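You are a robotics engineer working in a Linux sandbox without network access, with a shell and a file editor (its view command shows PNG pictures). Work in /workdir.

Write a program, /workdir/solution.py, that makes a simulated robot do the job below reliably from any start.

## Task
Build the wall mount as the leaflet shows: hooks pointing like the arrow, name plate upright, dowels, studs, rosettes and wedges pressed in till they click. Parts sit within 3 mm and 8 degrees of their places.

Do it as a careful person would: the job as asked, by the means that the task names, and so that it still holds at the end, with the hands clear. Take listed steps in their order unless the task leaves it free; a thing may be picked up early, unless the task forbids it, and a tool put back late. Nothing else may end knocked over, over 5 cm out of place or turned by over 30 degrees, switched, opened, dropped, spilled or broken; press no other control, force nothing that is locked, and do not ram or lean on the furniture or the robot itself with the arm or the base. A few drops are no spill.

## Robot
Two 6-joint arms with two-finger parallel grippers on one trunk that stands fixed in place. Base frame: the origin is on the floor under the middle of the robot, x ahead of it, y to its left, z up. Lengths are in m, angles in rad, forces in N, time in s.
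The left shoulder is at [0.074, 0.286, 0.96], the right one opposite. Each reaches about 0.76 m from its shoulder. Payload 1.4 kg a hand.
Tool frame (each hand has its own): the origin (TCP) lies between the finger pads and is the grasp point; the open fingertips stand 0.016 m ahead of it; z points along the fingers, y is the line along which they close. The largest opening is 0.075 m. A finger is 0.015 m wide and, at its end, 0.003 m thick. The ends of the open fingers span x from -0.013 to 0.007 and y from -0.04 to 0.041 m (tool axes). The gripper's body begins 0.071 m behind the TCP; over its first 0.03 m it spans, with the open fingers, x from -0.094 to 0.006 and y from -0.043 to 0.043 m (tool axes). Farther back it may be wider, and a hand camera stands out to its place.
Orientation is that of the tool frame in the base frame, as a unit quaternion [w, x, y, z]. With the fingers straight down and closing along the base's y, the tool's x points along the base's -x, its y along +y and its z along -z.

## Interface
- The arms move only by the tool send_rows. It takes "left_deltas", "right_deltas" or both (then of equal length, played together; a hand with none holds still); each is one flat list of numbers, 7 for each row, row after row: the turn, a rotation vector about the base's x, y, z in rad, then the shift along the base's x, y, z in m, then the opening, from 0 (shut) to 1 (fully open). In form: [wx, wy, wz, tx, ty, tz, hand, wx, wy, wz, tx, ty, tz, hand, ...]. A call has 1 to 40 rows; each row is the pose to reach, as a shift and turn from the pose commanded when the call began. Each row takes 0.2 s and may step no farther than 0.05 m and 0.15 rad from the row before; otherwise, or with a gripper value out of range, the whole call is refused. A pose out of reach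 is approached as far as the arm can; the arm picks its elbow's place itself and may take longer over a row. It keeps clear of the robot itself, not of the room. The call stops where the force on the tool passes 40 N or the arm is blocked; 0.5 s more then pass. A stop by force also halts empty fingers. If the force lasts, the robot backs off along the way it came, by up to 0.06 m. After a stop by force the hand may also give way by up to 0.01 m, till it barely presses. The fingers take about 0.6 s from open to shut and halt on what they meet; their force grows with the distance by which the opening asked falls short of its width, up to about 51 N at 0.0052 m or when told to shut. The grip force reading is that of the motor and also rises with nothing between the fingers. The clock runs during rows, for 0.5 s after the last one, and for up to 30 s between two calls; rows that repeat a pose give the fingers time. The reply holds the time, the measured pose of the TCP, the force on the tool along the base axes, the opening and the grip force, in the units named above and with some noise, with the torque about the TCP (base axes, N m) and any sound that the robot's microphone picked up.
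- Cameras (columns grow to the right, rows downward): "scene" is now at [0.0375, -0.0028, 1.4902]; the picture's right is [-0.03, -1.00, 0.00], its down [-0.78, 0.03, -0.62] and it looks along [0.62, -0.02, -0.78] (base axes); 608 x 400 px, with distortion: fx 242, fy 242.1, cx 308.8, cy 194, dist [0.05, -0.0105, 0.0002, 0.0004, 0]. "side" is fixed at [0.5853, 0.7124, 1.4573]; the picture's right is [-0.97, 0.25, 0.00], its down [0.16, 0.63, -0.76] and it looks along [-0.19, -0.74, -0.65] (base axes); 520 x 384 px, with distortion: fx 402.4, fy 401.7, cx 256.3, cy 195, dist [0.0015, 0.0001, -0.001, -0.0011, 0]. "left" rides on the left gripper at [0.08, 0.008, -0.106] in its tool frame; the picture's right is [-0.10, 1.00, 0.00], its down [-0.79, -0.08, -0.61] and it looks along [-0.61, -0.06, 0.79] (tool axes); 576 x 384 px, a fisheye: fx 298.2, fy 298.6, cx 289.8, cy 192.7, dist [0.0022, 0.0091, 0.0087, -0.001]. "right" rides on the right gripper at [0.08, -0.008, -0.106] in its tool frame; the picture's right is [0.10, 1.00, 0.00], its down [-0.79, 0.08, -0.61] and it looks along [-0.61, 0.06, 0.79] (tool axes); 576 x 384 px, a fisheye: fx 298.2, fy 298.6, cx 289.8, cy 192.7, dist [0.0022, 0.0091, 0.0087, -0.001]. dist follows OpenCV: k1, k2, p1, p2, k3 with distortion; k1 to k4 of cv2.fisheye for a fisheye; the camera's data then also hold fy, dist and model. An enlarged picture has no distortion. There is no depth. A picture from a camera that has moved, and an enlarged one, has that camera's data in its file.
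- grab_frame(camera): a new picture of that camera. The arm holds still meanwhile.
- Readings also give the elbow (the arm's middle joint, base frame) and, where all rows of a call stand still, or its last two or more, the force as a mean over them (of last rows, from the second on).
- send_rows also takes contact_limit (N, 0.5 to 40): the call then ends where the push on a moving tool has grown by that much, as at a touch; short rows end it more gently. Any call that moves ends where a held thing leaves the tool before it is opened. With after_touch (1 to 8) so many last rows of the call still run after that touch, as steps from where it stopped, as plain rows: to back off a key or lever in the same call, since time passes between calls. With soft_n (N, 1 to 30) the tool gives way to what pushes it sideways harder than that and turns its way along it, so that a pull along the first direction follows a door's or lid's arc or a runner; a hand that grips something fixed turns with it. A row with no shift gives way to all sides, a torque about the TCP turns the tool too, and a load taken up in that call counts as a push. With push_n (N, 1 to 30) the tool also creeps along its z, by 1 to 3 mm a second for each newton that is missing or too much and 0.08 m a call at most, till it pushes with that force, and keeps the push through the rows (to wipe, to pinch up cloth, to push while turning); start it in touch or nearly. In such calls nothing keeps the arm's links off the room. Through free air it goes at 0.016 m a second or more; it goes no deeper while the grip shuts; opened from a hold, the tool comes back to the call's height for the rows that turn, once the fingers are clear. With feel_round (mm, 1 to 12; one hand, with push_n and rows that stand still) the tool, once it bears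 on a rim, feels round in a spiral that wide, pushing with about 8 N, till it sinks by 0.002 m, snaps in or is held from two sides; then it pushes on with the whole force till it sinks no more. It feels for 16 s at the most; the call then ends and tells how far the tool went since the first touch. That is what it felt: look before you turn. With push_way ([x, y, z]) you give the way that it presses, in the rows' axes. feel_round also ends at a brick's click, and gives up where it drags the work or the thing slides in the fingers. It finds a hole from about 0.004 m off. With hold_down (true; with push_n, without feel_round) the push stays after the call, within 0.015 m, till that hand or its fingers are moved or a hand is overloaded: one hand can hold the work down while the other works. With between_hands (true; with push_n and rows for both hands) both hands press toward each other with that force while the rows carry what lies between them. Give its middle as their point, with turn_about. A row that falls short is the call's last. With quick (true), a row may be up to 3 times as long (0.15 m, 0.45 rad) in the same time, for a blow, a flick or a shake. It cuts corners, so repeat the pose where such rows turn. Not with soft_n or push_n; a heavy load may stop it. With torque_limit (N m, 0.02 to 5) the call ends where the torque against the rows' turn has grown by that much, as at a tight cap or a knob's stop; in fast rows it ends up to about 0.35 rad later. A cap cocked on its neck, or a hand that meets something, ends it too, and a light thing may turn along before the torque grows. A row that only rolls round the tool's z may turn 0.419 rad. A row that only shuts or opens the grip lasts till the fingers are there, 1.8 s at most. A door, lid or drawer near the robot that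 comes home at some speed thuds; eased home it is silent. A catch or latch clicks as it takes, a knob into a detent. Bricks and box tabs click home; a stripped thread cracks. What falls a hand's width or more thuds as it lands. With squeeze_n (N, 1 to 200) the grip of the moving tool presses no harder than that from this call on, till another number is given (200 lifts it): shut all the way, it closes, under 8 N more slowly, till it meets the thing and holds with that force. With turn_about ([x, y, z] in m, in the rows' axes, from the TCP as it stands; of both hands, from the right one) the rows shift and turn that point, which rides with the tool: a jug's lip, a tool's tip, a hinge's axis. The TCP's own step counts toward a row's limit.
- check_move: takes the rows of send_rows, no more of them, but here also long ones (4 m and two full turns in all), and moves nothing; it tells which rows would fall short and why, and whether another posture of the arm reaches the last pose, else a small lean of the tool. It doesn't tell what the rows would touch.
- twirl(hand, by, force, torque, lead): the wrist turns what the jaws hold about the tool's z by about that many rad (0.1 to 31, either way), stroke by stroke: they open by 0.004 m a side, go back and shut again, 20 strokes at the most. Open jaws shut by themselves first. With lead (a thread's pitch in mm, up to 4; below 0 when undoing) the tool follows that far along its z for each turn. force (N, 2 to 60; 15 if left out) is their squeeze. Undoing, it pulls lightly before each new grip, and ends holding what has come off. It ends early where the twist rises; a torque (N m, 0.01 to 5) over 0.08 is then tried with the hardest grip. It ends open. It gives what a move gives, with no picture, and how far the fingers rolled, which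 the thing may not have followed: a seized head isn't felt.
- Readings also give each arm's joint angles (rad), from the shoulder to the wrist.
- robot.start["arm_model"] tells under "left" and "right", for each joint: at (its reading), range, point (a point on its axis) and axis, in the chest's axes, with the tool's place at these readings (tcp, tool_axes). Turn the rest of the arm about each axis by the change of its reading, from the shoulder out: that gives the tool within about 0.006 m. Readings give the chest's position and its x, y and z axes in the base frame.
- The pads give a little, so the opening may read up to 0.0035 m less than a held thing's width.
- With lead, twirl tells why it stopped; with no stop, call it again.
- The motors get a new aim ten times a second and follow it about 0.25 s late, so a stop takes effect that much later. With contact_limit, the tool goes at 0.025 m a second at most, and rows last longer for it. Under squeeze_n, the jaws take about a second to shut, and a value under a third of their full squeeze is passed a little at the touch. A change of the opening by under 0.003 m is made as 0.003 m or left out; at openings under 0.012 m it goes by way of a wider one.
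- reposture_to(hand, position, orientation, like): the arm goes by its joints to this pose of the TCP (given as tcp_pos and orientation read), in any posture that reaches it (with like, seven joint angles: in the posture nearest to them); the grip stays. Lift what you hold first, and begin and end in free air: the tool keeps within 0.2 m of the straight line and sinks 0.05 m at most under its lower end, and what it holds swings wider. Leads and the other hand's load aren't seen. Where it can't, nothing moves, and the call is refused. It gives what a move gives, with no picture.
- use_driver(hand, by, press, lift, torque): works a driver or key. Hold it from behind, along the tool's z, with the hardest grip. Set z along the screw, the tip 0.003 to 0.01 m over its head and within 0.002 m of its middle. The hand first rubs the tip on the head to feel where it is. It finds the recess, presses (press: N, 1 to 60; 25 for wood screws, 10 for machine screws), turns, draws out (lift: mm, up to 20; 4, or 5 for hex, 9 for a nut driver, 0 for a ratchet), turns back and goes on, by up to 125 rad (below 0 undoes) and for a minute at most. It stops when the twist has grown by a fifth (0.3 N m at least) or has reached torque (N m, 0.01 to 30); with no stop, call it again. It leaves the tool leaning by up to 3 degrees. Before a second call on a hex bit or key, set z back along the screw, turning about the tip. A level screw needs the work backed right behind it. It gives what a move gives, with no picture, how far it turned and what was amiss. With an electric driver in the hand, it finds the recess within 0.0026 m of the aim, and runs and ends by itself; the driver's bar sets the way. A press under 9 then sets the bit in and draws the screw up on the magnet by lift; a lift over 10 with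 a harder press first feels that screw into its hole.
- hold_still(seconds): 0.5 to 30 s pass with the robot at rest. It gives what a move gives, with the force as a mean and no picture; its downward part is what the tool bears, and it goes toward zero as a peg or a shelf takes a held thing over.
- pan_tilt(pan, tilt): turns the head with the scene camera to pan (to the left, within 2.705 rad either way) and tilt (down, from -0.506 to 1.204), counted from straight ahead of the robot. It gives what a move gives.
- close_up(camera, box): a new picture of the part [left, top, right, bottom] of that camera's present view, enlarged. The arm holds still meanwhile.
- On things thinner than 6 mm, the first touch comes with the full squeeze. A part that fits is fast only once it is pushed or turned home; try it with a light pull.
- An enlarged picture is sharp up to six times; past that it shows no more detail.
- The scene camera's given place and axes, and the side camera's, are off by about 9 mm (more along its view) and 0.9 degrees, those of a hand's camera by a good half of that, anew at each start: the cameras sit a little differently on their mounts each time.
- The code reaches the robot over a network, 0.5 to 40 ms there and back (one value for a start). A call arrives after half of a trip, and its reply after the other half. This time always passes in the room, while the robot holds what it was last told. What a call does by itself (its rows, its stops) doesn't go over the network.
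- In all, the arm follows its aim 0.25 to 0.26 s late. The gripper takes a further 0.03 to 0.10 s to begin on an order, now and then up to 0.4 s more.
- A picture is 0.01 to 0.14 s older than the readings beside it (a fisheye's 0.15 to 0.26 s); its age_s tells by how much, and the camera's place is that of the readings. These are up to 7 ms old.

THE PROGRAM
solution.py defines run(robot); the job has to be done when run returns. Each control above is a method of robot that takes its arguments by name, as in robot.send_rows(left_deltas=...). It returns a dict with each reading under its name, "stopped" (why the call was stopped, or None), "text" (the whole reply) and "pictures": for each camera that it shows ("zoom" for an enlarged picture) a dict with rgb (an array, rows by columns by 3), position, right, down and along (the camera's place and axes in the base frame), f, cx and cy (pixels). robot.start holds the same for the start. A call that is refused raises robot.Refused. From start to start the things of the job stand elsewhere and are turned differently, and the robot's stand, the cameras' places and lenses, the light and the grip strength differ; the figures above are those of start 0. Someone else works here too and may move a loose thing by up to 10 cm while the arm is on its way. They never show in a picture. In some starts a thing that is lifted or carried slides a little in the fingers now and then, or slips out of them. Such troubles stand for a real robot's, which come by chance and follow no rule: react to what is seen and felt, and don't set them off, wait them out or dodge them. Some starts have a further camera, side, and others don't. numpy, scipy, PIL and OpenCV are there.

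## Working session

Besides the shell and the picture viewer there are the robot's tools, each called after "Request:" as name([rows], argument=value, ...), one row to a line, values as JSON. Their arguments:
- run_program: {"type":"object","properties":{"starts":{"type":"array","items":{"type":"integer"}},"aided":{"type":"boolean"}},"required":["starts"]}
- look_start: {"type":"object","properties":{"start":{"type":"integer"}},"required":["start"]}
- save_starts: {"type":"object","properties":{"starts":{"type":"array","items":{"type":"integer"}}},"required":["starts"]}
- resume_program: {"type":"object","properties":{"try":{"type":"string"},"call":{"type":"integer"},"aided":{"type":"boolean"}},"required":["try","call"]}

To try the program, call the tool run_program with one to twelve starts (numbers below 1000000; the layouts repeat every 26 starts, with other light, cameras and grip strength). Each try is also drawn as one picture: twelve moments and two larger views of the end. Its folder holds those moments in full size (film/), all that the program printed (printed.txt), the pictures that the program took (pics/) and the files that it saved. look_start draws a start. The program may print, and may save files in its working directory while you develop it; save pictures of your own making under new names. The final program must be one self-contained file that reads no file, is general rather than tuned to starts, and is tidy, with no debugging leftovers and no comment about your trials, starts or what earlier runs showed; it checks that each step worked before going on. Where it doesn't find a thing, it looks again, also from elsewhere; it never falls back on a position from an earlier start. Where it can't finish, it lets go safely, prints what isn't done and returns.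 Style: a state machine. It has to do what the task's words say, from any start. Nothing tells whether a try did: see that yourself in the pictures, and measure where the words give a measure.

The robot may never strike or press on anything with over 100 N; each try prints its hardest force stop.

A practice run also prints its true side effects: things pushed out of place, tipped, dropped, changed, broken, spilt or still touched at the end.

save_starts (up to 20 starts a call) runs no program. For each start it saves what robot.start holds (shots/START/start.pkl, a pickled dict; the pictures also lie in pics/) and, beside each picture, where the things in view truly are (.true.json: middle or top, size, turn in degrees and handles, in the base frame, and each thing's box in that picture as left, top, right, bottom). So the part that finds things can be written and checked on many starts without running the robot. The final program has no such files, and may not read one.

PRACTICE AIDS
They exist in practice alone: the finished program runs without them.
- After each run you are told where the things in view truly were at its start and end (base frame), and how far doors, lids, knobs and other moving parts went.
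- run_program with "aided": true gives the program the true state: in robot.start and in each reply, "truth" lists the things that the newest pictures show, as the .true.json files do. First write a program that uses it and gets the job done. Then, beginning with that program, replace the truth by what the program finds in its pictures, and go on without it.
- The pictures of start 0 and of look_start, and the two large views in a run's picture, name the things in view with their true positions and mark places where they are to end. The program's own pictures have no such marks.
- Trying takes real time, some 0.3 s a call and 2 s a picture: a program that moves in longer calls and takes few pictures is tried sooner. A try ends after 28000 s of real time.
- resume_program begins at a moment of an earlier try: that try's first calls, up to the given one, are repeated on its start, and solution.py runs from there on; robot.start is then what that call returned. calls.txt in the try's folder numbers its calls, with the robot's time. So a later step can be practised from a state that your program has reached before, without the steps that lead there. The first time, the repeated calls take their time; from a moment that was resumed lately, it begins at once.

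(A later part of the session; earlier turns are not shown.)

```bash
cd /workdir; cat src/58_planning.py src/46_grips.py
```

```text
# ---------------------------------------------------------------- planning

# From roomy to tight: the play of each open finger, the room at its side in mm, the room below it, and the cost.
ROOMS = ((7 * MM, 4, 2.5 * MM, 0.0), (4.5 * MM, 2, 1.5 * MM, 0.35), (2.5 * MM, 1, 0.7 * MM, 1.1),
         (2 * MM, 0, 0.0, 4.0))
# How unsure it is to put a part down in each of its rests for a new grip; None where that isn't done.
UNSURE = {DOWEL: (0.3, 0.5), BATTEN: (0.2, None, None), PLATE: (0.2, 0.6, None), STUD: (None, 0.8, 0.8),
          ROSETTE: (0.3, 0.3, 0.6, 0.6), HOOK: (0.2, 0.3, 0.3, 0.3, None, None), WEDGE: (0.9, 0.3, None, None)}

# A part is let go this far over the ground if the fingers reach below it.
DROP_HEIGHT = 6 * MM

Station = namedtuple("Station", "pose tool play place")
Transfer = namedtuple("Transfer", "arm part width retreat source target cost")


class Surroundings:
    """The things that a hand has to keep clear of, and the tool poses at which something has gone wrong."""

    def __init__(self, relief, failures=()):
        self.relief, self.failures = relief, failures
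        self.grown = [relief.grown(side) for _, side, _, _ in ROOMS]

    def room(self, tools, widths, retreats):
        """For each tool pose, the first of ROOMS that it has, also on its way back; len(ROOMS) if none."""
        def clear(chosen, k, points, shares):
            for share in shares:
                poses = (tools[chosen] @ pose(np.outer(retreats[chosen], -EZ * share))).astype(np.float32)
                chosen = chosen[self.grown[k].clearance(apply(poses, points)) > ROOMS[k][2]]
            return chosen

        found = np.full(len(tools), len(ROOMS))
        for width in np.unique(widths):
            chosen = np.flatnonzero((widths == width) & (self.grown[0].clearance(wrist_points(tools)) > 0))
            for k in reversed(range(len(ROOMS))):
                gap = round((width + 2 * ROOMS[k][0]) / MM)
                chosen = clear(chosen, k, finger_points(gap, round(width / MM)), (0, 0.5, 1))
                if k >= 2:
                    chosen = clear(chosen, 0 if k == 2 else k, body_points(gap + (6 if k == 2 else 0)), (0, 1))
                found[chosen] = k
        return found

    def drawbacks(self, tools, points):
        """What it costs at each tool pose that the camera doesn't see these points, or that it has failed before."""
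        costs = 1 - self.relief.openness(tools[:, :3] @ CAMERA, points[::len(points) // 9 + 1])
        for failure in self.failures:
            near = np.flatnonzero(np.linalg.norm(tools[:, :3, 3] - failure[:3, 3], axis=1) < 0.03)
            if len(near):
                far, turn = apart(tools[near], failure)
                costs[near] += 1.5 * np.exp(-(far / 0.015) ** 2 - (turn / 0.3) ** 2)
        return costs

    def free_spots(self, radius, count, highest):
        """Level spots up to that height with that much room around them, roomiest first, as (x, y, z)."""
        heights = self.relief.heights[::2, ::2]
        level = (cv2.dilate(heights, None) - cv2.erode(heights, None) < MM) & (heights < highest + MM)
        x, y = np.moveaxis(np.moveaxis(np.indices(heights.shape), 0, -1) * 2 * MM + Relief.CORNER, -1, 0)
        level &= (x > MAT[0]) & (x < MAT[1]) & (np.abs(y) < MAT[2] + 0.1)
        room = cv2.distanceTransform(level.astype(np.uint8), cv2.DIST_L2, 3) * 2 * MM
        merit = np.where(room > radius, np.minimum(room, radius + 0.02) - 0.04 * np.hypot(x + 0.1, y) + 1, 0)
        spots = []
        while len(spots) < count and merit.max() > 0:
            best = np.unravel_index(merit.argmax(), merit.shape)
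            spots.append((x[best], y[best], heights[best]))
            merit[np.hypot(x - x[best], y - y[best]) < 0.06] = 0
        return spots


def strain(arm, tools):
    """The cost of each tool pose for an arm: infinite out of reach, and rising toward the joints' limits."""
    margin = arm.margin(tools)
    return np.where(margin > 0.06, 0.5 * np.maximum(1 - margin / 0.4, 0) ** 2 + 5 * np.maximum(0.18 - margin, 0), np.inf)


class Stop:
    """A pose of a part, with what it costs each arm to hold it there in each grip."""

    def __init__(self, kind, grips, T, arms, toll=0.0, place=None, rise=0.02, floor=TABLE):
        poses = alike(kind, T)
        self.kind, self.pose, self.toll, self.place, self.grips = kind, T, toll, place, grips
        up = poses[:, 2, :3]
        level = (np.abs(up @ grips.poses[:, :3, 1].T) < 0.52) & (up @ grips.poses[:, :3, 2].T < -0.4)
        which, self.grip = np.nonzero(level)
        self.poses = poses[which]
        self.tools = self.poses @ grips.poses[self.grip]
        self.keep((self.tools[:, 2, :3] @ GRIPPER_CORNERS.T).min(1) + self.tools[:, 2, 3] > floor + 0.7 * MM)
        self.costs = np.array([np.maximum(strain(arm, self.tools), strain(arm, shifted(self.tools, EZ * rise)))
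                               for arm in arms]) + 0.3 * (1 - self.tools[:, 2, 2] ** 2) * (2 if place else 1)
        self.rooms = None
        self.tabulate()

    def keep(self, chosen):
        self.grip, self.poses, self.tools = self.grip[chosen], self.poses[chosen], self.tools[chosen]

    def tabulate(self):
        reached = np.isfinite(self.costs).any(0)
        self.keep(reached)
        self.costs = self.costs[:, reached]
        self.rooms = None if self.rooms is None else self.rooms[reached]
        self.table = np.full((len(self.costs), len(self.grips.poses)), np.inf, np.float32)
        for row, costs in zip(self.table, self.costs):
            np.minimum.at(row, self.grip, costs)

    def check(self, surroundings):
        """Adds what the things around cost; until then, the costs are hopeful."""
        self.rooms = surroundings.room(self.tools, self.grips.widths[self.grip], self.grips.retreats[self.grip])
        self.costs = self.costs + np.array([room[3] for room in ROOMS] + [np.inf])[self.rooms]
        self.tabulate()
        self.costs += 0.6 * surroundings.drawbacks(self.tools, apply(self.pose, self.kind.shape.skin))
        self.tabulate()

    def station(self, arm_index, grip):
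        best = np.where(self.grip == grip, self.costs[arm_index], np.inf).argmin()
        return Station(self.poses[best], self.tools[best], ROOMS[self.rooms[best]][0], self.place)


def stops_between(kind, grips, arms, surroundings, on_board=True, drop=0.0):
    """The poses in which a part may be let go, so far over the ground, to be taken anew; a pale one would hardly
    show on the board."""
    highest = BOARD if on_board and kind.colour != "pale" else 0
    stops = [Stop(kind, grips, T, arms, 0.4, floor=T[2, 3]) for T in kind.seats
             if surroundings.relief.clearance(apply(T, kind.shape.skin)) > -MM]
    for rest, toll in zip(kind.rests, UNSURE[kind]):
        if toll is not None:
            radius = np.linalg.norm(apply(rest.pose, kind.shape.corners)[:, :2], axis=1).max()
            for spot in surroundings.free_spots(min(radius, 0.045) + 8 * MM, 12, highest):
                for yaw in np.arange(0, max(rest.period, 0.1) - 0.01, np.pi / 6):
                    T = flat_pose(*spot, yaw) @ rest.pose
                    if surroundings.grown[0].clearance(apply(T, kind.shape.skin)) > -MM:
                        stops.append(Stop(kind, grips, shifted(T, EZ * drop), arms, toll, floor=spot[2]))
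    return stops


def stops_at(places, grips, arms):
    """The poses in which a part may be let go at these places; short of home, it has to be pressed afterwards."""
    return [Stop(place.kind, grips, shifted(place.pose, EZ * short), arms, 0.8 * (short > 0) + short * 90, place,
                 place.travel + 5 * MM - short)
            for place in places for short in np.arange(0, place.travel - 4 * MM if place.clicks else MM, 3 * MM)]


def cheapest_route(start, stops, goals, surroundings, most):
    """The cost and the legs (arm's index, grip, stop, next stop) of the best way to a goal in so many legs at most."""
    weakness, nodes = start.grips.weakness + 1, [start, *stops, *goals]
    tolls = np.array([node.toll for node in nodes], np.float32)
    tables = np.array([node.table for node in nodes]).reshape(len(nodes), -1)
    while True:
        left = np.where(np.arange(len(nodes)) > len(stops), tolls, np.inf)
        choices = []
        for _ in range(most):
            ahead = np.flatnonzero(np.isfinite(left))
            onward = tables[ahead] + left[ahead, None]
            totals = tables + (onward.min(0, initial=np.inf) + np.tile(weakness, 2)).astype(np.float32)
            choices.append((totals.argmin(1), ahead[onward.argmin(0)] if len(ahead) else None))
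            left = np.where(np.arange(len(nodes)) > len(stops), tolls, totals.min(1) + tolls)
        if not np.isfinite(left[0]):
            return np.inf, []
        legs, visited = [], [0]
        for holds, targets in reversed(choices):
            if visited[-1] <= len(stops):
                hold = holds[visited[-1]]
                legs.append((*divmod(hold, len(weakness)), nodes[visited[-1]], nodes[targets[hold]]))
                visited.append(targets[hold])
        unchecked = [k for k in set(visited) if nodes[k].rooms is None]
        if not unchecked:
            return left[0], legs
        for k in unchecked:
            nodes[k].check(surroundings)
            tables[k] = nodes[k].table.ravel()


def plan_transfer(part, places, arms, surroundings, most):
    """The first leg of the best way to bring a part to one of the places, or off the board if none are given."""
    kind, grips, sunk = part.kind, grips_of(part.kind), -surroundings.relief.grown(-1).clearance(part.skin)
    if kind in (BATTEN, PLATE) and not lies_level(part):
        grips = also_askew(grips)
    start = Stop(kind, grips, shifted(part.pose, EZ * sunk * (MM < sunk < 3.5 * MM)), arms)
    start.check(surroundings)
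    if not len(start.tools):
        return None
    stops = stops_between(kind, grips, arms, surroundings) if most > 1 and places else []
    goals = stops_at(places, grips, arms) if places else stops_between(kind, grips, arms, surroundings, on_board=False)
    cost, legs = cheapest_route(start, stops, goals, surroundings, most)
    if not legs and most > 1 and not lies_level(part):
        cost, legs = cheapest_route(start, [], stops_between(kind, grips, arms, surroundings, False, DROP_HEIGHT), surroundings, 1)
        cost += 9
    if not legs:
        return None
    log("route", kind.name, cost, [(int(a), (t.pose[:3, 3] / MM).round().tolist(), round(float(t.pose[2, 2]), 1)) for a, _, _, t in legs])  # dev
    arm, grip, source, target = legs[0]
    return Transfer(arms[arm], part, grips.widths[grip], grips.retreats[grip],
                    source.station(arm, grip), target.station(arm, grip), cost)


def plan_release(transfer, held, places, surroundings):
    """Where to let go of a part that lies in the tool frame at held: at one of the places, else on a free spot."""
    kind, arms = transfer.part.kind, [transfer.arm]
    grips = SimpleNamespace(poses=inverse(held)[None], widths=np.array([transfer.width]),
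                            retreats=np.array([transfer.retreat]))
    for drop in (None, 0.0, DROP_HEIGHT):
        stops = stops_at(places, grips, arms) if drop is None else stops_between(kind, grips, arms, surroundings, drop=drop)
        stops = [stop for stop in stops if len(stop.tools)]
        for stop in stops:
            stop.check(surroundings)
        best = min(stops, key=lambda stop: stop.toll + stop.table.min(), default=None)
        if best and len(best.tools):
            return best.station(0, 0)
    return None


def cheapest_pose(arms, tools, costs):
    """The arm and the tool pose with the least of these costs; None if all are infinite."""
    arm, best = np.unravel_index(costs.argmin(), costs.shape)
    return (arms[arm], tools[best]) if np.isfinite(costs[arm, best]) else None


def plan_look(part, arms, surroundings):
    """The arm and the tool pose from which its camera sees a part best; None if there is none."""
    yaws, tilts, backs = box_corners(np.arange(-150, 151, 15) * DEG, np.arange(-20, 61, 10) * DEG, (0.075, 0.11, 0.15)).T
    tools = np.array([tool_pose(part.middle, yaw, tilt) @ pose((-0.015, 0, -back))
                      for yaw, tilt, back in zip(yaws, tilts, backs)])
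    costs = np.array([strain(arm, tools) for arm in arms]) + tilts ** 2 + 6 * backs
    clear = np.minimum(*map(surroundings.grown[0].clearance, (apply(tools, hand_points(FULL_GAP)), wrist_points(tools))))
    return cheapest_pose(arms, tools, np.where(clear > 0.015, costs + 2 * surroundings.drawbacks(tools, part.skin), np.inf))


def plan_touch(spot, gap, arms, surroundings, stroke=np.zeros(3)):
    """The arm and the tool pose with which a fingertip bears on a spot and can go on by the stroke; None if none can.

    With a gap, the fingers stand one behind the other along x, and the farther one bears.
    """
    tools = []
    for yaw, tilt, lean in itertools.product(np.arange(-150, 151, 15), np.arange(-30, 51, 5), np.arange(-45, 46, 5)):
        T = tool_pose((0, 0, 0), yaw * DEG, tilt * DEG) @ pose(R=rotation(EX * lean * DEG))
        if T[2, 2] < -0.6 and (not gap or abs(yaw) == 90):
            sides = gap / 2 + np.array([0, 3 * MM]) if gap else np.array([-3, 3]) * MM
            corners = apply(T, box_corners((FINGER[0, 1], FINGER_EDGE), sides * np.sign(T[0, 1] + 1e-9), [TIP]))
            lowness = np.exp((corners[:, 2].min() - corners[:, 2]) / MM)
            tools.append(shifted(T, spot - np.average(corners, 0, lowness)))
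    tools = np.array(tools)
    ways = [shifted(tools, by) for by in (0, stroke / 2, stroke, EZ * 0.02)]
    costs = np.array([np.max([strain(arm, way) for way in ways], axis=0) for arm in arms])
    costs += 2 * (1 - tools[:, 2, 2] ** 2) + 0.1 * (tools[:, 0, 0] + 1) + 0.3 * surroundings.drawbacks(tools, spot[None])
    fingers, body = finger_points(round(gap / MM), round(gap / MM)), body_points(round(gap / MM))
    tolls = np.full(len(tools), np.inf)
    for grown, (_, _, below, toll) in reversed(list(zip(surroundings.grown, ROOMS))):
        clear = [np.minimum(grown.clearance(apply(way, fingers)), surroundings.grown[0].clearance(apply(way, body)))
                 for way in ways[:3 if stroke.any() else 1]]
        tolls[np.min(clear, axis=0) > below] = toll
    return cheapest_pose(arms, tools, costs + tolls)


def plan_drag(part, arms, surroundings):
    """The arm, the tool pose and the stroke with which a fingertip drags a part into the open; None if none can."""
    skin, relief = part.skin, surroundings.relief
    top = skin[(skin[:, 2] - np.linalg.norm((skin - part.middle)[:, :2], axis=1)).argmax()]
    crowding = Relief(cv2.GaussianBlur(np.maximum(relief.heights - np.float32(skin[:, 2].min()), 0), (0, 0), 25))
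    least = min(relief.clearance(skin), 0) - 1.5 * MM
    strokes = [stroke for length in (0.02, 0.04) for stroke in drum(0, 0, length, [0])
               if relief.clearance(skin + np.linspace(stroke / 8, stroke, 8)[:, None]).min() > least
               and part.middle[0] + stroke[0] > min(MAT[0], part.middle[0] - MM)]
    strokes.sort(key=lambda stroke: crowding.at(top + stroke) + 0.02 * np.linalg.norm((top + stroke)[:2] - (-0.12, 0)))
    for stroke in strokes[:4]:
        found = plan_touch(top, 0.0, arms, surroundings, stroke)
        if found:
            return *found, stroke
    return None
# ---------------------------------------------------------------- grips and places

PAD = np.array([(7, 16), (-5, 16), (-28, -9), (7, -9)], np.float32)
PAD_SPOTS = np.array([(3.5, 12.5), (-2.5, 12.5), (1, 11), (0.5, 7), (-2, 2)]) * MM


class Grips:
    """The ways to hold a kind of part: tool poses in the part's frame, their widths and their weakness, and
    how far back along the fingers the hand is clear of the part.

    Each pinch is the axis along which the fingers close, the width there, the corners of the faces that the pads
    may bear on, and the points on which to put the pads. Lengths are in millimetres.
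    """

    def __init__(self, kind, pinches):
        found = []
        for axis, width, (low, high), anchors in pinches:
            face = box_corners(*[np.arange(a, b + 0.1, 0.7) for a, b in zip(low, high)]) * MM
            face = face[::len(face) // 1500 + 1]
            for anchor, angle, (x, z) in itertools.product(anchors, np.arange(-180, 180, 5) * DEG, PAD_SPOTS):
                along = rotation(axis * angle) @ -(EX if axis[2] else EZ)
                T = pose(np.array(anchor) * MM, np.column_stack([np.cross(axis, along), axis, along])) @ pose((-x, 0, -z))
                hold = self.hold(apply(inverse(T), face)[:, ::2] / MM)
                skin = apply(inverse(T), kind.shape.skin)
                if hold > 2.5 and self.fits(skin, width * MM):
                    nearest = skin[np.abs(skin[:, 0]) < 0.012, 2].min()
                    weakness = 1.5 * max(1 - hold / 13, 0) ** 2 + 0.6 * abs(axis[2])
                    found.append((T, width * MM, weakness, TIP - nearest + 0.01))
        self.poses, self.widths, self.weakness, self.retreats = map(np.array, zip(*found))

    @staticmethod
    def hold(face):
        """How far the face stretches over the pad, leaving out the pad's border."""
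        normals = unit(np.roll(PAD, -1, 0) - PAD) @ [(0, 1), (-1, 0)]
        covered = face[(face @ normals.T - (PAD * normals).sum(1) > 1.5).all(1)]
        return np.linalg.norm(np.ptp(covered, axis=0)) if len(covered) else 0.0

    @staticmethod
    def fits(skin, width):
        """Whether the gripper can come in along its fingers without touching the part."""
        x, y, z = skin.T
        far, thick = (np.interp(-z, -FINGER[:, 0], FINGER[:, column]) for column in (1, 2))
        beside = (np.abs(y) > width / 2 + 0.3 * MM) & (np.abs(y) < width / 2 + thick + 0.01)
        beside &= (z < TIP + 2 * MM) & (x < FINGER_EDGE + 2 * MM) & (x > far - 3 * MM)
        return not (beside | ((z < -0.05) & (x < 0.02)) | ((z < -0.09) & (x < 0.11))).any()


def along_z(*heights):
    return [(0, 0, z) for z in heights]


def end_on(length, x, y):
    """The pinches that hold a part by its two ends."""
    return [(way * EZ, length, ((-x, -y, length / 2), (x, y, length / 2)), along_z(length / 2)) for way in (1, -1)]


PINCHES = {
    DOWEL: [(EY, 12, ((0, 0, 1.5), (0, 0, 32.5)), along_z(17, 23, 29)), end_on(34, 3, 3)[0]],
    BATTEN: [(EY, 40, ((-45, 0, 0), (45, 0, 14)), [(x, 0, z) for x in (-15, 0, 15) for z in (7, 10)]),
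             (EX, 49.2, ((0, -10, 0), (0, 10, 14)), [(0, y, z) for y in (-2.5, 0, 2.5) for z in (9, 12)])],
    PLATE: [(way * EX, 32, ((0, -30, 0), (0, 30, 9)), [(0, y, z) for y in (-8, 8) for z in (5, 7.5)])
            for way in (1, -1)],
    STUD: [(EY, 14, ((0, 0, 19), (0, 0, 27)), along_z(21, 23, 25)), *end_on(30, 2, 2)],
    ROSETTE: [(EY, 28, ((0, 0, 11), (0, 0, 20)), along_z(13.5, 15.5, 17.5)), *end_on(26, 2, 2)],
    HOOK: [pinch for way in (1, -1) for pinch in (
        (way * EY, 19, ((-12, 0, 0), (12, 0, 68)), along_z(35, 48, 59)),
        (way * EX, 24, ((0, -9.5, 0), (0, 9.5, 49)), along_z(24, 33)),
        (way * EX, 40, ((8, -9.5, 58), (8, 9.5, 62)), [(8, 0, 58)]))],
    WEDGE: [(EY, 18, ((-3.5, 0, 11), (3.5, 0, 36)), [(0, 0, 22), (0, 0, 31), (-1.5, 0, 33), (-3, 0, 33)]),
            (EX, 7, ((0, -9, 11), (0, 9, 36)), along_z(22, 30)), *end_on(36, 2, 8)]}


@functools.lru_cache(maxsize=None)
def grips_of(kind):
    return Grips(kind, PINCHES[kind])


def also_askew(grips):
    """These grips, and the same with the fingers leaning to either side: the pads then hold a flat part by two edges."""
    turns = [nudged(np.eye(4), np.r_[0, 0, 0, EX * angle * DEG], EZ * 0.012) for angle in (0, -12, 12)]
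    return SimpleNamespace(poses=np.vstack([grips.poses @ turn for turn in turns]), retreats=np.tile(grips.retreats, 3),
                           widths=np.add.outer((0, MM, MM), grips.widths).ravel(),
                           weakness=np.add.outer((0, 1.5, 1.5), grips.weakness).ravel())


def is_round(kind):
    return kind.rests[0].period == 0


def lies_level(part):
    """Whether a part stands on its foot or lies flat on a side."""
    return np.abs(part.pose[2, :3]).max() > 0.995 or is_round(part.kind) and abs(part.pose[2, 2]) < 0.1


def alike(kind, T):
    """The poses in which the part would fill the same space as at T, as far as they matter for a grip."""
    spins = [0] if kind in (PLATE, HOOK) else [0, np.pi]
    if is_round(kind) and abs(T[2, 2]) > 0.97:
        spins = np.arange(24) * np.pi / 12
    elif is_round(kind):
        T = T @ flat_pose(0, 0, 0, np.arctan2(T[2, 1], T[2, 0]))
    poses = [T @ flat_pose(0, 0, 0, spin) for spin in spins]
    if kind in (DOWEL, BATTEN):
        poses += [U @ pose(2 * kind.shape.middle, rotation(EY * np.pi)) for U in poses]
    return np.array(poses)


def turned_over(kind, T):
    """The poses that may be mistaken for T from afar, since the part fills much the same box in them."""
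    level = unit(T[:3, np.abs(T[2, :3]).argmin()] * (1, 1, 0))
    axes = [EZ, level, np.cross(EZ, level)] if kind in (STUD, ROSETTE, HOOK, WEDGE) else []
    return [nudged(T, np.r_[0, 0, 0, axis * np.pi], apply(T, kind.shape.middle)) for axis in axes]


class Place:
    """Where a part belongs: its pose there, how far it slides in from above, and whether it clicks.

    Its guides are the kind of part through which it goes, and then the kind along which it slides.
    """

    def __init__(self, kind, x, y, z, travel, clicks=False, guides=()):
        self.kind, self.pose, self.travel, self.clicks, self.guides = kind, flat_pose(x, y, z), travel, clicks, guides

    def mouth(self, height):
        """The pose at that height over the one in which the part begins to enter; in a slot, that is farther back."""
        behind = {HOOK: 1.5 * MM, WEDGE: 0.7 * MM + max(height - 3 * MM, 0) / 2}.get(self.kind, 0)
        return shifted(self.pose, (-behind, 0, self.travel + height))

    @property
    def last_rim(self):
        """The part's height below which it has passed the mouths of all its holes."""
        return BOARD if self.kind is STUD else self.pose[2, 3] + self.travel

    def nearest(self, T):
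        """Of the poses that fill the same space as T, the one that is turned most like this place."""
        poses = alike(self.kind, T)
        best = poses[apart(poses, self.pose)[1].argmin()]
        return best @ flat_pose(0, 0, 0, -yaw_of(best)) if is_round(self.kind) else best

    def holding(self, T):
        """The pose of a part that is seen in this place at T; a flat one has play, and the others only their height."""
        if self.kind in (BATTEN, PLATE):
            return self.nearest(T)
        return shifted(self.pose, EZ * max(self.nearest(T)[2, 3] - self.pose[2, 3], 0))

    def takes(self, T):
        """Whether a part at T is in this place, though maybe not yet all the way down."""
        step = difference(self.nearest(T), self.pose)
        spots = np.c_[STUD_HOLES, (0, 0)] if self.kind is PLATE else np.zeros((1, 3))
        aside = np.linalg.norm((apply(self.nearest(T), spots) - apply(self.pose, spots))[:, :2], axis=1).max()
        return (aside < (1.5 if self.kind is PLATE else 3) * MM and -3 * MM < step[2] < max(self.travel - 2 * MM, 2 * MM)
                and np.linalg.norm(step[3:]) < (7 if step[2] < 2 * MM else 14) * DEG)


SLOTS = [(x, y) for x in (0.041, -0.041) for y in (0.075, -0.075)]
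# The leaflet's steps. Within a step, far places come before near ones, whose parts would be in the hand's way.
STAGES = [[Place(DOWEL, x, y, 6 * MM, 13 * MM, True) for x, y in DOWEL_HOLES[:2]],
          [Place(DOWEL, x, y, 6 * MM, 13 * MM, True) for x, y in DOWEL_HOLES[2:]],
          [Place(BATTEN, 0, y, BOARD, 21 * MM) for y in (0.075, -0.075)],
          [Place(PLATE, 0, 0, BOARD, 0)],
          [Place(STUD, x, y, 9 * MM, 19 * MM, True, [PLATE]) for x, y in STUD_HOLES],
          [Place(ROSETTE, x, y, 8 * MM, 11 * MM, True) for x, y in ROSETTE_HOLES],
          [Place(HOOK, x + 3.4 * MM, y, BOARD, 14 * MM, guides=[BATTEN]) for x, y in SLOTS[:2]],
          [Place(HOOK, x + 3.4 * MM, y, BOARD, 14 * MM, guides=[BATTEN]) for x, y in SLOTS[2:]],
          [Place(WEDGE, x - 12.5 * MM, y, BOARD, 14 * MM, True, [BATTEN, HOOK]) for x, y in SLOTS]]
PLACES = [place for stage in STAGES for place in stage]
```

```bash
cd /workdir; cat src/40_tray.py src/42_parts.py src/43_relief.py src/45_gripper.py
```

```text
# ---------------------------------------------------------------- the tray
# The work frame lies on the mat under the middle of the board, with x along the arrow.

TABLE = -11 * MM
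BOARD = 19 * MM
MAT = (-0.2, 0.12, 0.42)
TABLE_TOP = (-0.24, 0.3, 0.61)
WALL = -0.635
ARROW = np.array([(52, -22.7), (84.6, 0), (52, 22.7)]) * MM
DOWEL_HOLES = [(x, y) for x in (0.079, -0.079) for y in (0.075, -0.075)]
STUD_HOLES = [(0, 0.031), (0, -0.031)]
ROSETTE_HOLES = [(0, 0.135), (0, -0.135)]
HOOK_FRAMES = [(x, y) for x in (0.015, -0.115) for y in (0.315, 0.38)]
DOWEL_RACK = [(-0.145 + 0.07 * k, -0.312) for k in range(4)]
WEDGE_RACK = [(-0.145 + 0.07 * k, -0.378) for k in range(4)]
STUD_HOLDERS = [(-0.158, 0.09), (-0.158, -0.09)]
ROSETTE_HOLDERS = [(-0.158, 0.155), (-0.158, -0.155)]


def make_tray():
    tray = Shape(4 * MM)

    def block(x, y, length, width, height, T=np.eye(4)):
        tray.add_prism(rectangle(x, y, length * MM, width * MM), 0, height * MM, T, top_only=True, bright=1)

    tray.add_prism(rectangle((MAT[0] + MAT[1]) / 2, 0, MAT[1] - MAT[0], 2 * MAT[2]), TABLE, 0, top_only=True)
    corners = np.array([(-95, -150), (0, -190), (95, -150), (95, 150), (0, 190), (-95, 150)]) * MM
    tray.add_prism(corners, 0, BOARD, top_only=True, bright=1)
    tray.add_rim(ARROW, BOARD)
    for a, b in zip(corners, np.roll(corners, -1, 0)):
        edge = flat_pose(*(a + b) / 2, 0, np.arctan2(*(b - a)[::-1]))
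        block(0, -5.7 * MM, 79.2 if a[0] == b[0] else 35, 9.2, 7.6, edge)
    for places, diameter in ((DOWEL_HOLES + ROSETTE_HOLES, 12.65), (STUD_HOLES, 6.6)):
        for x, y in places:
            tray.add_hole(x, y, BOARD, diameter * MM)
    for places, side, height, diameter in ((ROSETTE_HOLDERS, 35.6, 13, 14.1), (STUD_HOLDERS, 23.6, 20, 8)):
        for x, y in places:
            block(x, y, side, side, height)
            tray.add_hole(x, y, height * MM, diameter * MM)
    for x, y in HOOK_FRAMES:
        tray.add_frame(rectangle(x, y, 41.6 * MM, 36.6 * MM), rectangle(x, y, 26.4 * MM, 21.5 * MM), 12 * MM)
    block(-0.04, DOWEL_RACK[0][1], 239.7, 29.7, 14)
    block(-0.04, WEDGE_RACK[0][1], 234.6, 35.3, 14)
    for x, y in DOWEL_RACK:
        tray.add_hole(x, y, 14 * MM, 13.85 * MM)
    tray.mouths += [box_corners(x + np.array([-4.4, 4.4]) * MM, y + np.array([-9.8, 9.8]) * MM, [14 * MM])
                    for x, y in WEDGE_RACK]
    return tray


TRAY = make_tray()
LEAFLET = Shape(10 * MM)
LEAFLET.add_prism([(-0.008, 0), (0.2, 0), (0.142, 0.28)], -0.22, 0.22, pose(R=rotation(EX * np.pi / 2)))


def tray_likeness(view, others=()):
    """A function that tells for a camera pose how well wood and mat lie where the picture has them."""
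    spots = np.stack(np.meshgrid(np.arange(MAT[0] + 0.005, MAT[1], 0.008),
                                 np.arange(0.005 - MAT[2], MAT[2], 0.008), [0.5 * MM]), -1).reshape(-1, 3)
    spots = spots[view.holds(view.project(spots), 15)]
    for shape, T in others:
        spots = spots[~shape.hides(apply(inverse(T), view.eye), apply(inverse(T), spots), 6 * MM)]
    wood = TRAY.hides(view.eye, spots, 0)
    weights = np.where(wood, 1 / max(wood.sum(), 1), -1 / max((~wood).sum(), 1))
    red, _, blue = np.moveaxis(view.blurred(1.5) ** (1 / 2.2), 2, 0)
    warmth = cv2.GaussianBlur(np.tanh(((red - blue) / (red + blue + 0.08) + 0.12) * 8), (0, 0), 2)
    return lambda camera: sample(warmth, view.project(spots, camera)) @ weights


def find_leaflet(view):
    """The pose of the leaflet's stand behind the mat, by its white border against the table."""
    along, up = np.linspace(-0.19, 0.19, 20), np.linspace(0.02, 0.12, 6)
    border = np.vstack([np.c_[along * 0, along], np.c_[up, up * 0 + 0.205], np.c_[up, up * 0 - 0.205]])
    outward = np.repeat([(-1, 0), (0, 1), (0, -1)], (20, 6, 6), axis=0) * 7 * MM
    inside, outside = ((border + side * outward) @ [(0.47, 0, 0.88), (0, 1, 0)] for side in (-1, 1))
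    light = np.log(view.blurred(0.7).sum(2) + 0.01)
    x, y, yaw = box_corners(np.arange(0.11, 0.32, 0.005), np.arange(-0.25, 0.25, 0.007), np.arange(-24, 25, 2) * DEG).T
    poses = pose(np.c_[x, y, x * 0 + TABLE], rotation(np.outer(yaw, EZ)))
    steps = (sample(light, view.project(apply(some, inside))) - sample(light, view.project(apply(some, outside)))
             for some in np.array_split(poses, 20))
    return poses[np.concatenate([np.tanh(step * 4).mean(1) for step in steps]).argmax()]
# ---------------------------------------------------------------- the parts
# A part's origin is the middle of its foot; its axes are the work frame's once it is fitted.

def turned_shape(*profiles, rounded=False):
    shape = Shape(1.2 * MM)
    for profile in profiles:
        shape.add_turned(np.array(profile) * MM, rounded)
    return shape


def hook_shape():
    bends = ((19.2, 47.8, 7.2, 180, 90), (23, 60, 5, -90, 0), (21.2, 63.2, 6.8, 0, 90), (-5.2, 63.2, 6.8, 90, 180))
    profile = [(-12, 0), (12, 0)] + [(x + radius * np.cos(angle), z + radius * np.sin(angle))
                                     for x, z, radius, *ends in bends for angle in np.linspace(*ends, 4) * DEG]
    shape = Shape(3 * MM, rounding=1 * MM)
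    shape.add_prism(np.array(profile) * MM, -9.53 * MM, 9.53 * MM, pose(R=rotation(EX * np.pi / 2)),
                    pieces=[(0, 1, 2, 17), (2, 3, 16, 17), (3, 4, 15, 16), range(4, 16)])
    return shape


def wedge_shape():
    shape = Shape(2 * MM)
    foot, waist, top = (np.c_[rectangle(0, 0, thick, wide), np.full(4, z)] * MM
                        for thick, wide, z in ((4.6, 16, 0), (7, 18, 11), (7, 18, 36)))
    for low, high in ((foot, waist), (waist, top)):
        sides = unit(np.cross(np.roll(low, -1, 0) - low, high - low))
        for i in range(4):
            shape.add_edge(low[i], high[i], sides[i - 1], sides[i])
            if low is foot:
                shape.add_edge(low[i - 1], low[i], -EZ, sides[i - 1])
            else:
                shape.add_edge(high[i - 1], high[i], EZ, sides[i - 1])
    shape.solids.append(Solid(np.vstack([foot, waist, top])))
    return shape


def batten_shape():
    shape = Shape(3 * MM)
    shape.add_prism(rectangle(0, 0, 0.1856, 0.04), 0, 14 * MM)
    for side in (-1, 1):
        shape.add_hole(side * 0.079, 0, 14 * MM, 13.6 * MM)
        shape.add_slot(rectangle(side * 0.041, 0, 32.6 * MM, 20.4 * MM), 14 * MM)
    return shape


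def plate_shape():
    shape = Shape(2 * MM)
    shape.add_prism(rectangle(0, 0, 0.032, 0.086), 0, 9 * MM)
    shape.add_rim(rectangle(0, 0, 24.2 * MM, 44.4 * MM), 9.4 * MM, bright=-1)
    for x, y in STUD_HOLES:
        shape.add_hole(x, y, 9 * MM, 7.7 * MM)
    return shape


def resting(shape, roll, pitch):
    """The pose of a shape that is rolled and pitched by so many degrees and rests at the origin."""
    R = rotation(EX * roll * DEG) @ rotation(EY * pitch * DEG)
    return pose(-np.r_[(R @ shape.middle)[:2], (shape.corners @ R[2]).min()], R)


# A way to rest: the pose, and the turn about the vertical after which it looks the same (0 if round).
Rest = namedtuple("Rest", "pose period")


class Kind:
    """A kind of part, with the ways in which it rests on a level ground or leans on something, and its seats in the holders.

    Rests and leans are given as roll, pitch and period in degrees.
    """

    def __init__(self, name, count, colour, shape, rests, leans, seats=()):
        self.name, self.count, self.colour, self.shape, self.seats = name, count, colour, shape, seats
        self.rests, self.leans = ([Rest(resting(shape, roll, pitch), period * DEG) for roll, pitch, period in ways]
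                                  for ways in (rests, [(*lean, 360) for lean in leans]))


DOWEL = Kind("dowel", 4, "pale",
             turned_shape([(4.8, 0), (5.6, 0.55), (6, 1.5), (6, 32.5), (5.6, 33.45), (4.8, 34)], rounded=True),
             [(0, 0, 0), (0, 90, 180)], [(0, 25), (0, 48), (0, 70)], [flat_pose(x, y, 0) for x, y in DOWEL_RACK])
BATTEN = Kind("batten", 2, "walnut", batten_shape(), [(0, 0, 180), (90, 0, 180), (25, 0, 360)], [(0, 8), (15, 8), (-15, 8)])
PLATE = Kind("plate", 1, "slate", plate_shape(), [(0, 0, 180), (0, 90, 360), (0, 25, 360)], [(12, 0), (0, 48)])
STUD = Kind("stud", 2, "brass", turned_shape([(2, 0), (3, 1.25), (3, 19)], [(7, 19), (7, 27), (4, 30)]),
            [(0, 0, 0), (0, 180, 0), (0, 80, 360)], [(0, 30), (0, 55), (0, 110), (0, 135)],
            [flat_pose(x, y, 2 * MM) for x, y in STUD_HOLDERS])
ROSETTE = Kind("rosette", 2, "walnut",
               turned_shape([(4.8, 0), (6, 1.5), (6, 11)], [(13.93, 11), (13.93, 20.1), (10.9, 23.9), (6, 25.6), (0, 26.1)],
                            rounded=True),
               [(0, 0, 0), (0, 180, 0), (0, 90, 360), (0, 50, 360)], [(0, 25), (0, 125), (0, 155)],
               [flat_pose(x, y, 2 * MM) for x, y in ROSETTE_HOLDERS])
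HOOK = Kind("hook", 4, "pale", hook_shape(),
            [(0, 0, 360), (90, 0, 360), (-90, 0, 360), (0, -90, 360), (0, 180, 360), (0, 75, 360)],
            [(70, 0), (-70, 0), (110, 0), (-110, 0), (0, -70), (0, -110), (25, -90), (-25, -90), (65, -90), (-65, -90)])
WEDGE = Kind("wedge", 4, "red", wedge_shape(), [(0, 0, 180), (0, 90, 360), (90, 0, 360), (0, 180, 180)],
             [(0, 40), (0, 65), (0, 115), (0, 140), (35, 90), (65, 0), (115, 0)],
             [flat_pose(x, y, 0) for x, y in WEDGE_RACK])
KINDS = (DOWEL, BATTEN, PLATE, STUD, ROSETTE, HOOK, WEDGE)


class Part:
    """One of the parts, where it was last seen; the place in the wall mount that it has, and whether it is home.

    A doubtful part is to be looked at from near before the work goes on.
    """

    def __init__(self, kind, T, merit=0.0):
        self.kind, self.pose, self.merit = kind, T, merit
        self.place, self.home, self.seen_closely, self.doubtful = None, False, False, False

    @property
    def middle(self):
        return apply(self.pose, self.kind.shape.middle)

    @property
    def skin(self):
        return apply(self.pose, self.kind.shape.skin)


def shapes_of(parts):
    return [(part.kind.shape, part.pose) for part in parts]
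# ---------------------------------------------------------------- heights

class Relief:
    """How high things stand at each square millimetre of the work frame."""
    CORNER = np.array([-0.6, -0.8])

    def __init__(self, heights=None):
        self.heights = np.full((1000, 1600), TABLE, np.float32) if heights is None else heights

    def cells(self, points):
        return np.clip((points[..., :2] - self.CORNER) / MM + 0.5, 0, np.array(self.heights.shape) - 1).astype(np.int32)

    def at(self, points):
        row, column = ((points[..., k] * 1000 + (0.5 - float(self.CORNER[k]) * 1000)).astype(np.int32) for k in (0, 1))
        return self.heights.take(row * self.heights.shape[1] + column, mode="clip")

    def fill(self, corners, height, heights=None):
        hull = cv2.convexHull(np.ascontiguousarray(self.cells(corners)[:, ::-1]))
        cv2.fillConvexPoly(self.heights if heights is None else heights, hull, float(height))

    def plus(self, things):
        """A copy to which these (shape, pose) pairs are added."""
        heights = self.heights.copy()
        for shape, T in things:
            cells = self.cells(apply(T, shape.corners))
            whole = tuple(slice(low, high + 1) for low, high in zip(cells.min(0), cells.max(0)))
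            before = heights[whole].copy()
            for solid in shape.solids:
                cells = self.cells(apply(T, solid.corners))
                window = tuple(slice(low, high + 1) for low, high in zip(cells.min(0), cells.max(0)))
                spots = np.moveaxis(np.mgrid[window], 0, -1) * MM + self.CORNER - T[:2, 3]
                normals = solid.planes[:, :3] @ T[:3, :3].T
                slope = np.where(np.abs(normals[:, 2]) < 1e-6, 1e-6, normals[:, 2])
                cuts = T[2, 3] - (spots @ normals[:, :2].T + solid.planes[:, 3]) / slope
                top, bottom = cuts[..., slope > 0].min(-1), cuts[..., slope < 0].max(-1)
                heights[window] = np.maximum(heights[window], np.where(top >= bottom, top, TABLE))
            for mouth in shape.mouths if abs(T[2, 2]) > 0.95 else ():
                self.fill(apply(T, mouth), T[2, 3], heights)
            heights[whole] = np.maximum(heights[whole], before)
        return Relief(heights)

    def grown(self, millimetres):
        """A copy in which things are wider all round; narrower for a negative number."""
        disc = cv2.getStructuringElement(cv2.MORPH_ELLIPSE, (2 * abs(millimetres) + 1,) * 2)
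        return Relief((cv2.dilate if millimetres > 0 else cv2.erode)(self.heights, disc))

    def clearance(self, points):
        """The least height of a cloud of points, or of each in a stack, over what stands below."""
        return (points[..., 2] - self.at(points)).min(-1)

    def openness(self, eyes, points):
        """For each eye, the share that it sees of those points which lie above the relief."""
        points = points[points[:, 2] > self.at(points) + MM].astype(np.float32)
        rays = eyes[:, None].astype(np.float32) - points
        clear = np.ones(rays.shape[:2], bool)
        for share in np.geomspace(0.02, 0.9, 20).tolist():
            clear &= points[:, 2] + share * rays[..., 2] > self.at(points + share * rays)
        return clear.sum(1) / max(len(points), 1)


BARE_TRAY = Relief().plus([(TRAY, np.eye(4))])
# ---------------------------------------------------------------- the gripper, in the tool frame

# Cuts through a finger: z, its far edge's x, and its thickness. The edge on the camera's side is straight.
FINGER = np.array([(16, -5, 3), (-12.6, -31, 7.3), (-38, -56, 18), (-48, -73, 22), (-54, -95, 25),
                   (-72, -95, 28)]) * MM
FINGER_EDGE = 7 * MM
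TIP = 16 * MM
CAMERA = np.array([0.08, 0, -0.106, 1])
WRIST = np.array([-0.044, 0, -0.1663, 1])


@functools.lru_cache(maxsize=None)
def gripper_shape(gap_mm):
    """The fingers and the body, as far as the hand's own camera sees them."""
    shape = Shape(1)
    for side in (-1, 1):
        for cuts in zip(FINGER, FINGER[1:]):
            shape.solids.append(Solid([(x, side * (gap_mm * MM / 2 + y), z) for z, far, thick in cuts
                                       for x in (far, FINGER_EDGE) for y in (0, thick)]))
    shape.solids.append(Solid(box_corners((-0.094, 0.008), (-0.046, 0.046), (-0.101, -0.06))))
    return shape


def finger_outline(view, gap):
    """The fingers' contours against the room, for a view whose pose is given in the tool frame."""
    strokes = [((7, 3.2, 11), (7, 7.3, -12.6), 16, EY), ((7, 7.3, -12.6), (7, 18.8, -40), 20, EY),
               ((6, 0.8, 16), (6, 2.2, 16), 8, EZ)]
    if gap > 0.05:
        strokes.append(((-14.8, 0, 5), (-37.9, 0, -30), 12, -EY))
    points, outs = [], []
    for mirror, (a, b, count, away) in itertools.product(((1, 1, 1), (1, -1, 1)), strokes):
        a, b = ((np.array(end) * MM + EY * gap / 2) * mirror for end in (a, b))
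        points.append(a + (np.arange(count)[:, None] + 0.5) / count * (b - a))
        out = unit(np.cross(b - a, points[-1] - view.eye))
        outs.append(out * np.sign(out @ (away * mirror))[:, None])
    points, outs = np.vstack(points), np.vstack(outs)
    keep = view.holds(view.project(points))
    return Outline(points[keep], outs[keep], np.ones(keep.sum(), bool), -np.ones(keep.sum()))


def find_mount(views, gaps):
    """The camera's true pose in the tool frame, from the empty fingers in its pictures; and the fit's support."""
    told = views[0].pose
    line, light = finger_outline(views[0], gaps[0]), np.log(views[0].blurred(1.5).sum(2) + 0.01)

    def contrast(step):
        outside, inside = (sample(light, views[0].project(line.points + line.out * by, nudged(told, step)))
                           for by in (2 * MM, -2 * MM))
        return np.tanh(outside - inside).mean()

    prior = np.repeat([6 * MM, 0.3 * DEG], 3)
    x, _ = search(contrast, prior)
    for reach in (6, 3, 2):
        for view in views:
            view.pose = nudged(told, x)
        matches = [EdgeMatch(v, finger_outline(v, gap), reach * v.focal[0] / 400) for v, gap in zip(views, gaps)]
        x, _, weights = fit_edges(matches, lambda m, step: m.view.project(m.line.points, nudged(told, step)),
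                                  prior, np.geomspace(1.0, 0.4, 6), x)
    return nudged(told, x), weights.mean()


@functools.lru_cache(maxsize=None)
def finger_points(gap_mm, shut_mm):
    """Points on the fingers' lower parts at this gap, and on their tips when shut to the other one."""
    points = []
    for k, z in enumerate(np.r_[16:-12:-2.5, -12:-39:-3.25] * MM):
        far, thick = (np.interp(-z, -FINGER[:, 0], FINGER[:, column]) for column in (1, 2))
        across = np.linspace(far, FINGER_EDGE, 2 if k % 2 else int((FINGER_EDGE - far) / (6 * MM if k else 3 * MM)) + 2)
        inside = [0] + [(shut_mm - gap_mm) * MM / 2] * (k < 5) + [thick / 2] * (k > 8)
        points += [box_corners(across, [thick], [z]), box_corners(across if k == 0 else across[[0, -1]], inside, [z])]
    points = np.vstack(points) + EY * gap_mm * MM / 2
    return np.vstack([points, points * (1, -1, 1)]).astype(np.float32)


@functools.lru_cache(maxsize=None)
def body_points(gap_mm):
    """Points on the rest of the hand: the fingers' roots, the housing, the camera on its stalk, and the wrist."""
    half = gap_mm * MM / 2
    roots = [(x, side * (half + thick), z) for z, far, thick in FINGER[2:] for x in (far, FINGER_EDGE) for side in (-1, 1)]
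    camera = [(x, y, z) for x, z in ((0.067, -0.112), (0.088, -0.096), (0.104, -0.117), (0.083, -0.133))
              for y in (-0.023, 0.023)]
    pieces = ((np.vstack([roots, box_corners((-0.096, 0.009), (-0.047, 0.047), (-0.1, -0.06))]), 13),
              (box_corners((0.0, 0.08), (-0.012, 0.012), (-0.116, -0.096)), 14), (camera, 12),
              (drum(-0.044, 0, 0.034, (-0.2, -0.1)), 22))
    return np.vstack([Solid(corners).skin(spacing * MM) for corners, spacing in pieces]).astype(np.float32)


def hand_points(gap):
    return np.vstack([finger_points(round(gap / MM), round(gap / MM))[::3], body_points(round(gap / MM))])


def wrist_points(tools):
    """Points under the wrist's motor, which stands out forward however the hand is rolled."""
    along = tools[..., :3, 2]
    middle = tools[..., :3, :] @ WRIST + 0.06 * unit(EX - along[..., :1] * along)
    return middle[..., None, :] + np.vstack([drum(0, 0, 0.05, [-0.015]), drum(0, 0, 0.025, [-0.042])[::2]])


GRIPPER_CORNERS = Solid(np.vstack([finger_points(20, 20), body_points(20)])).corners
```

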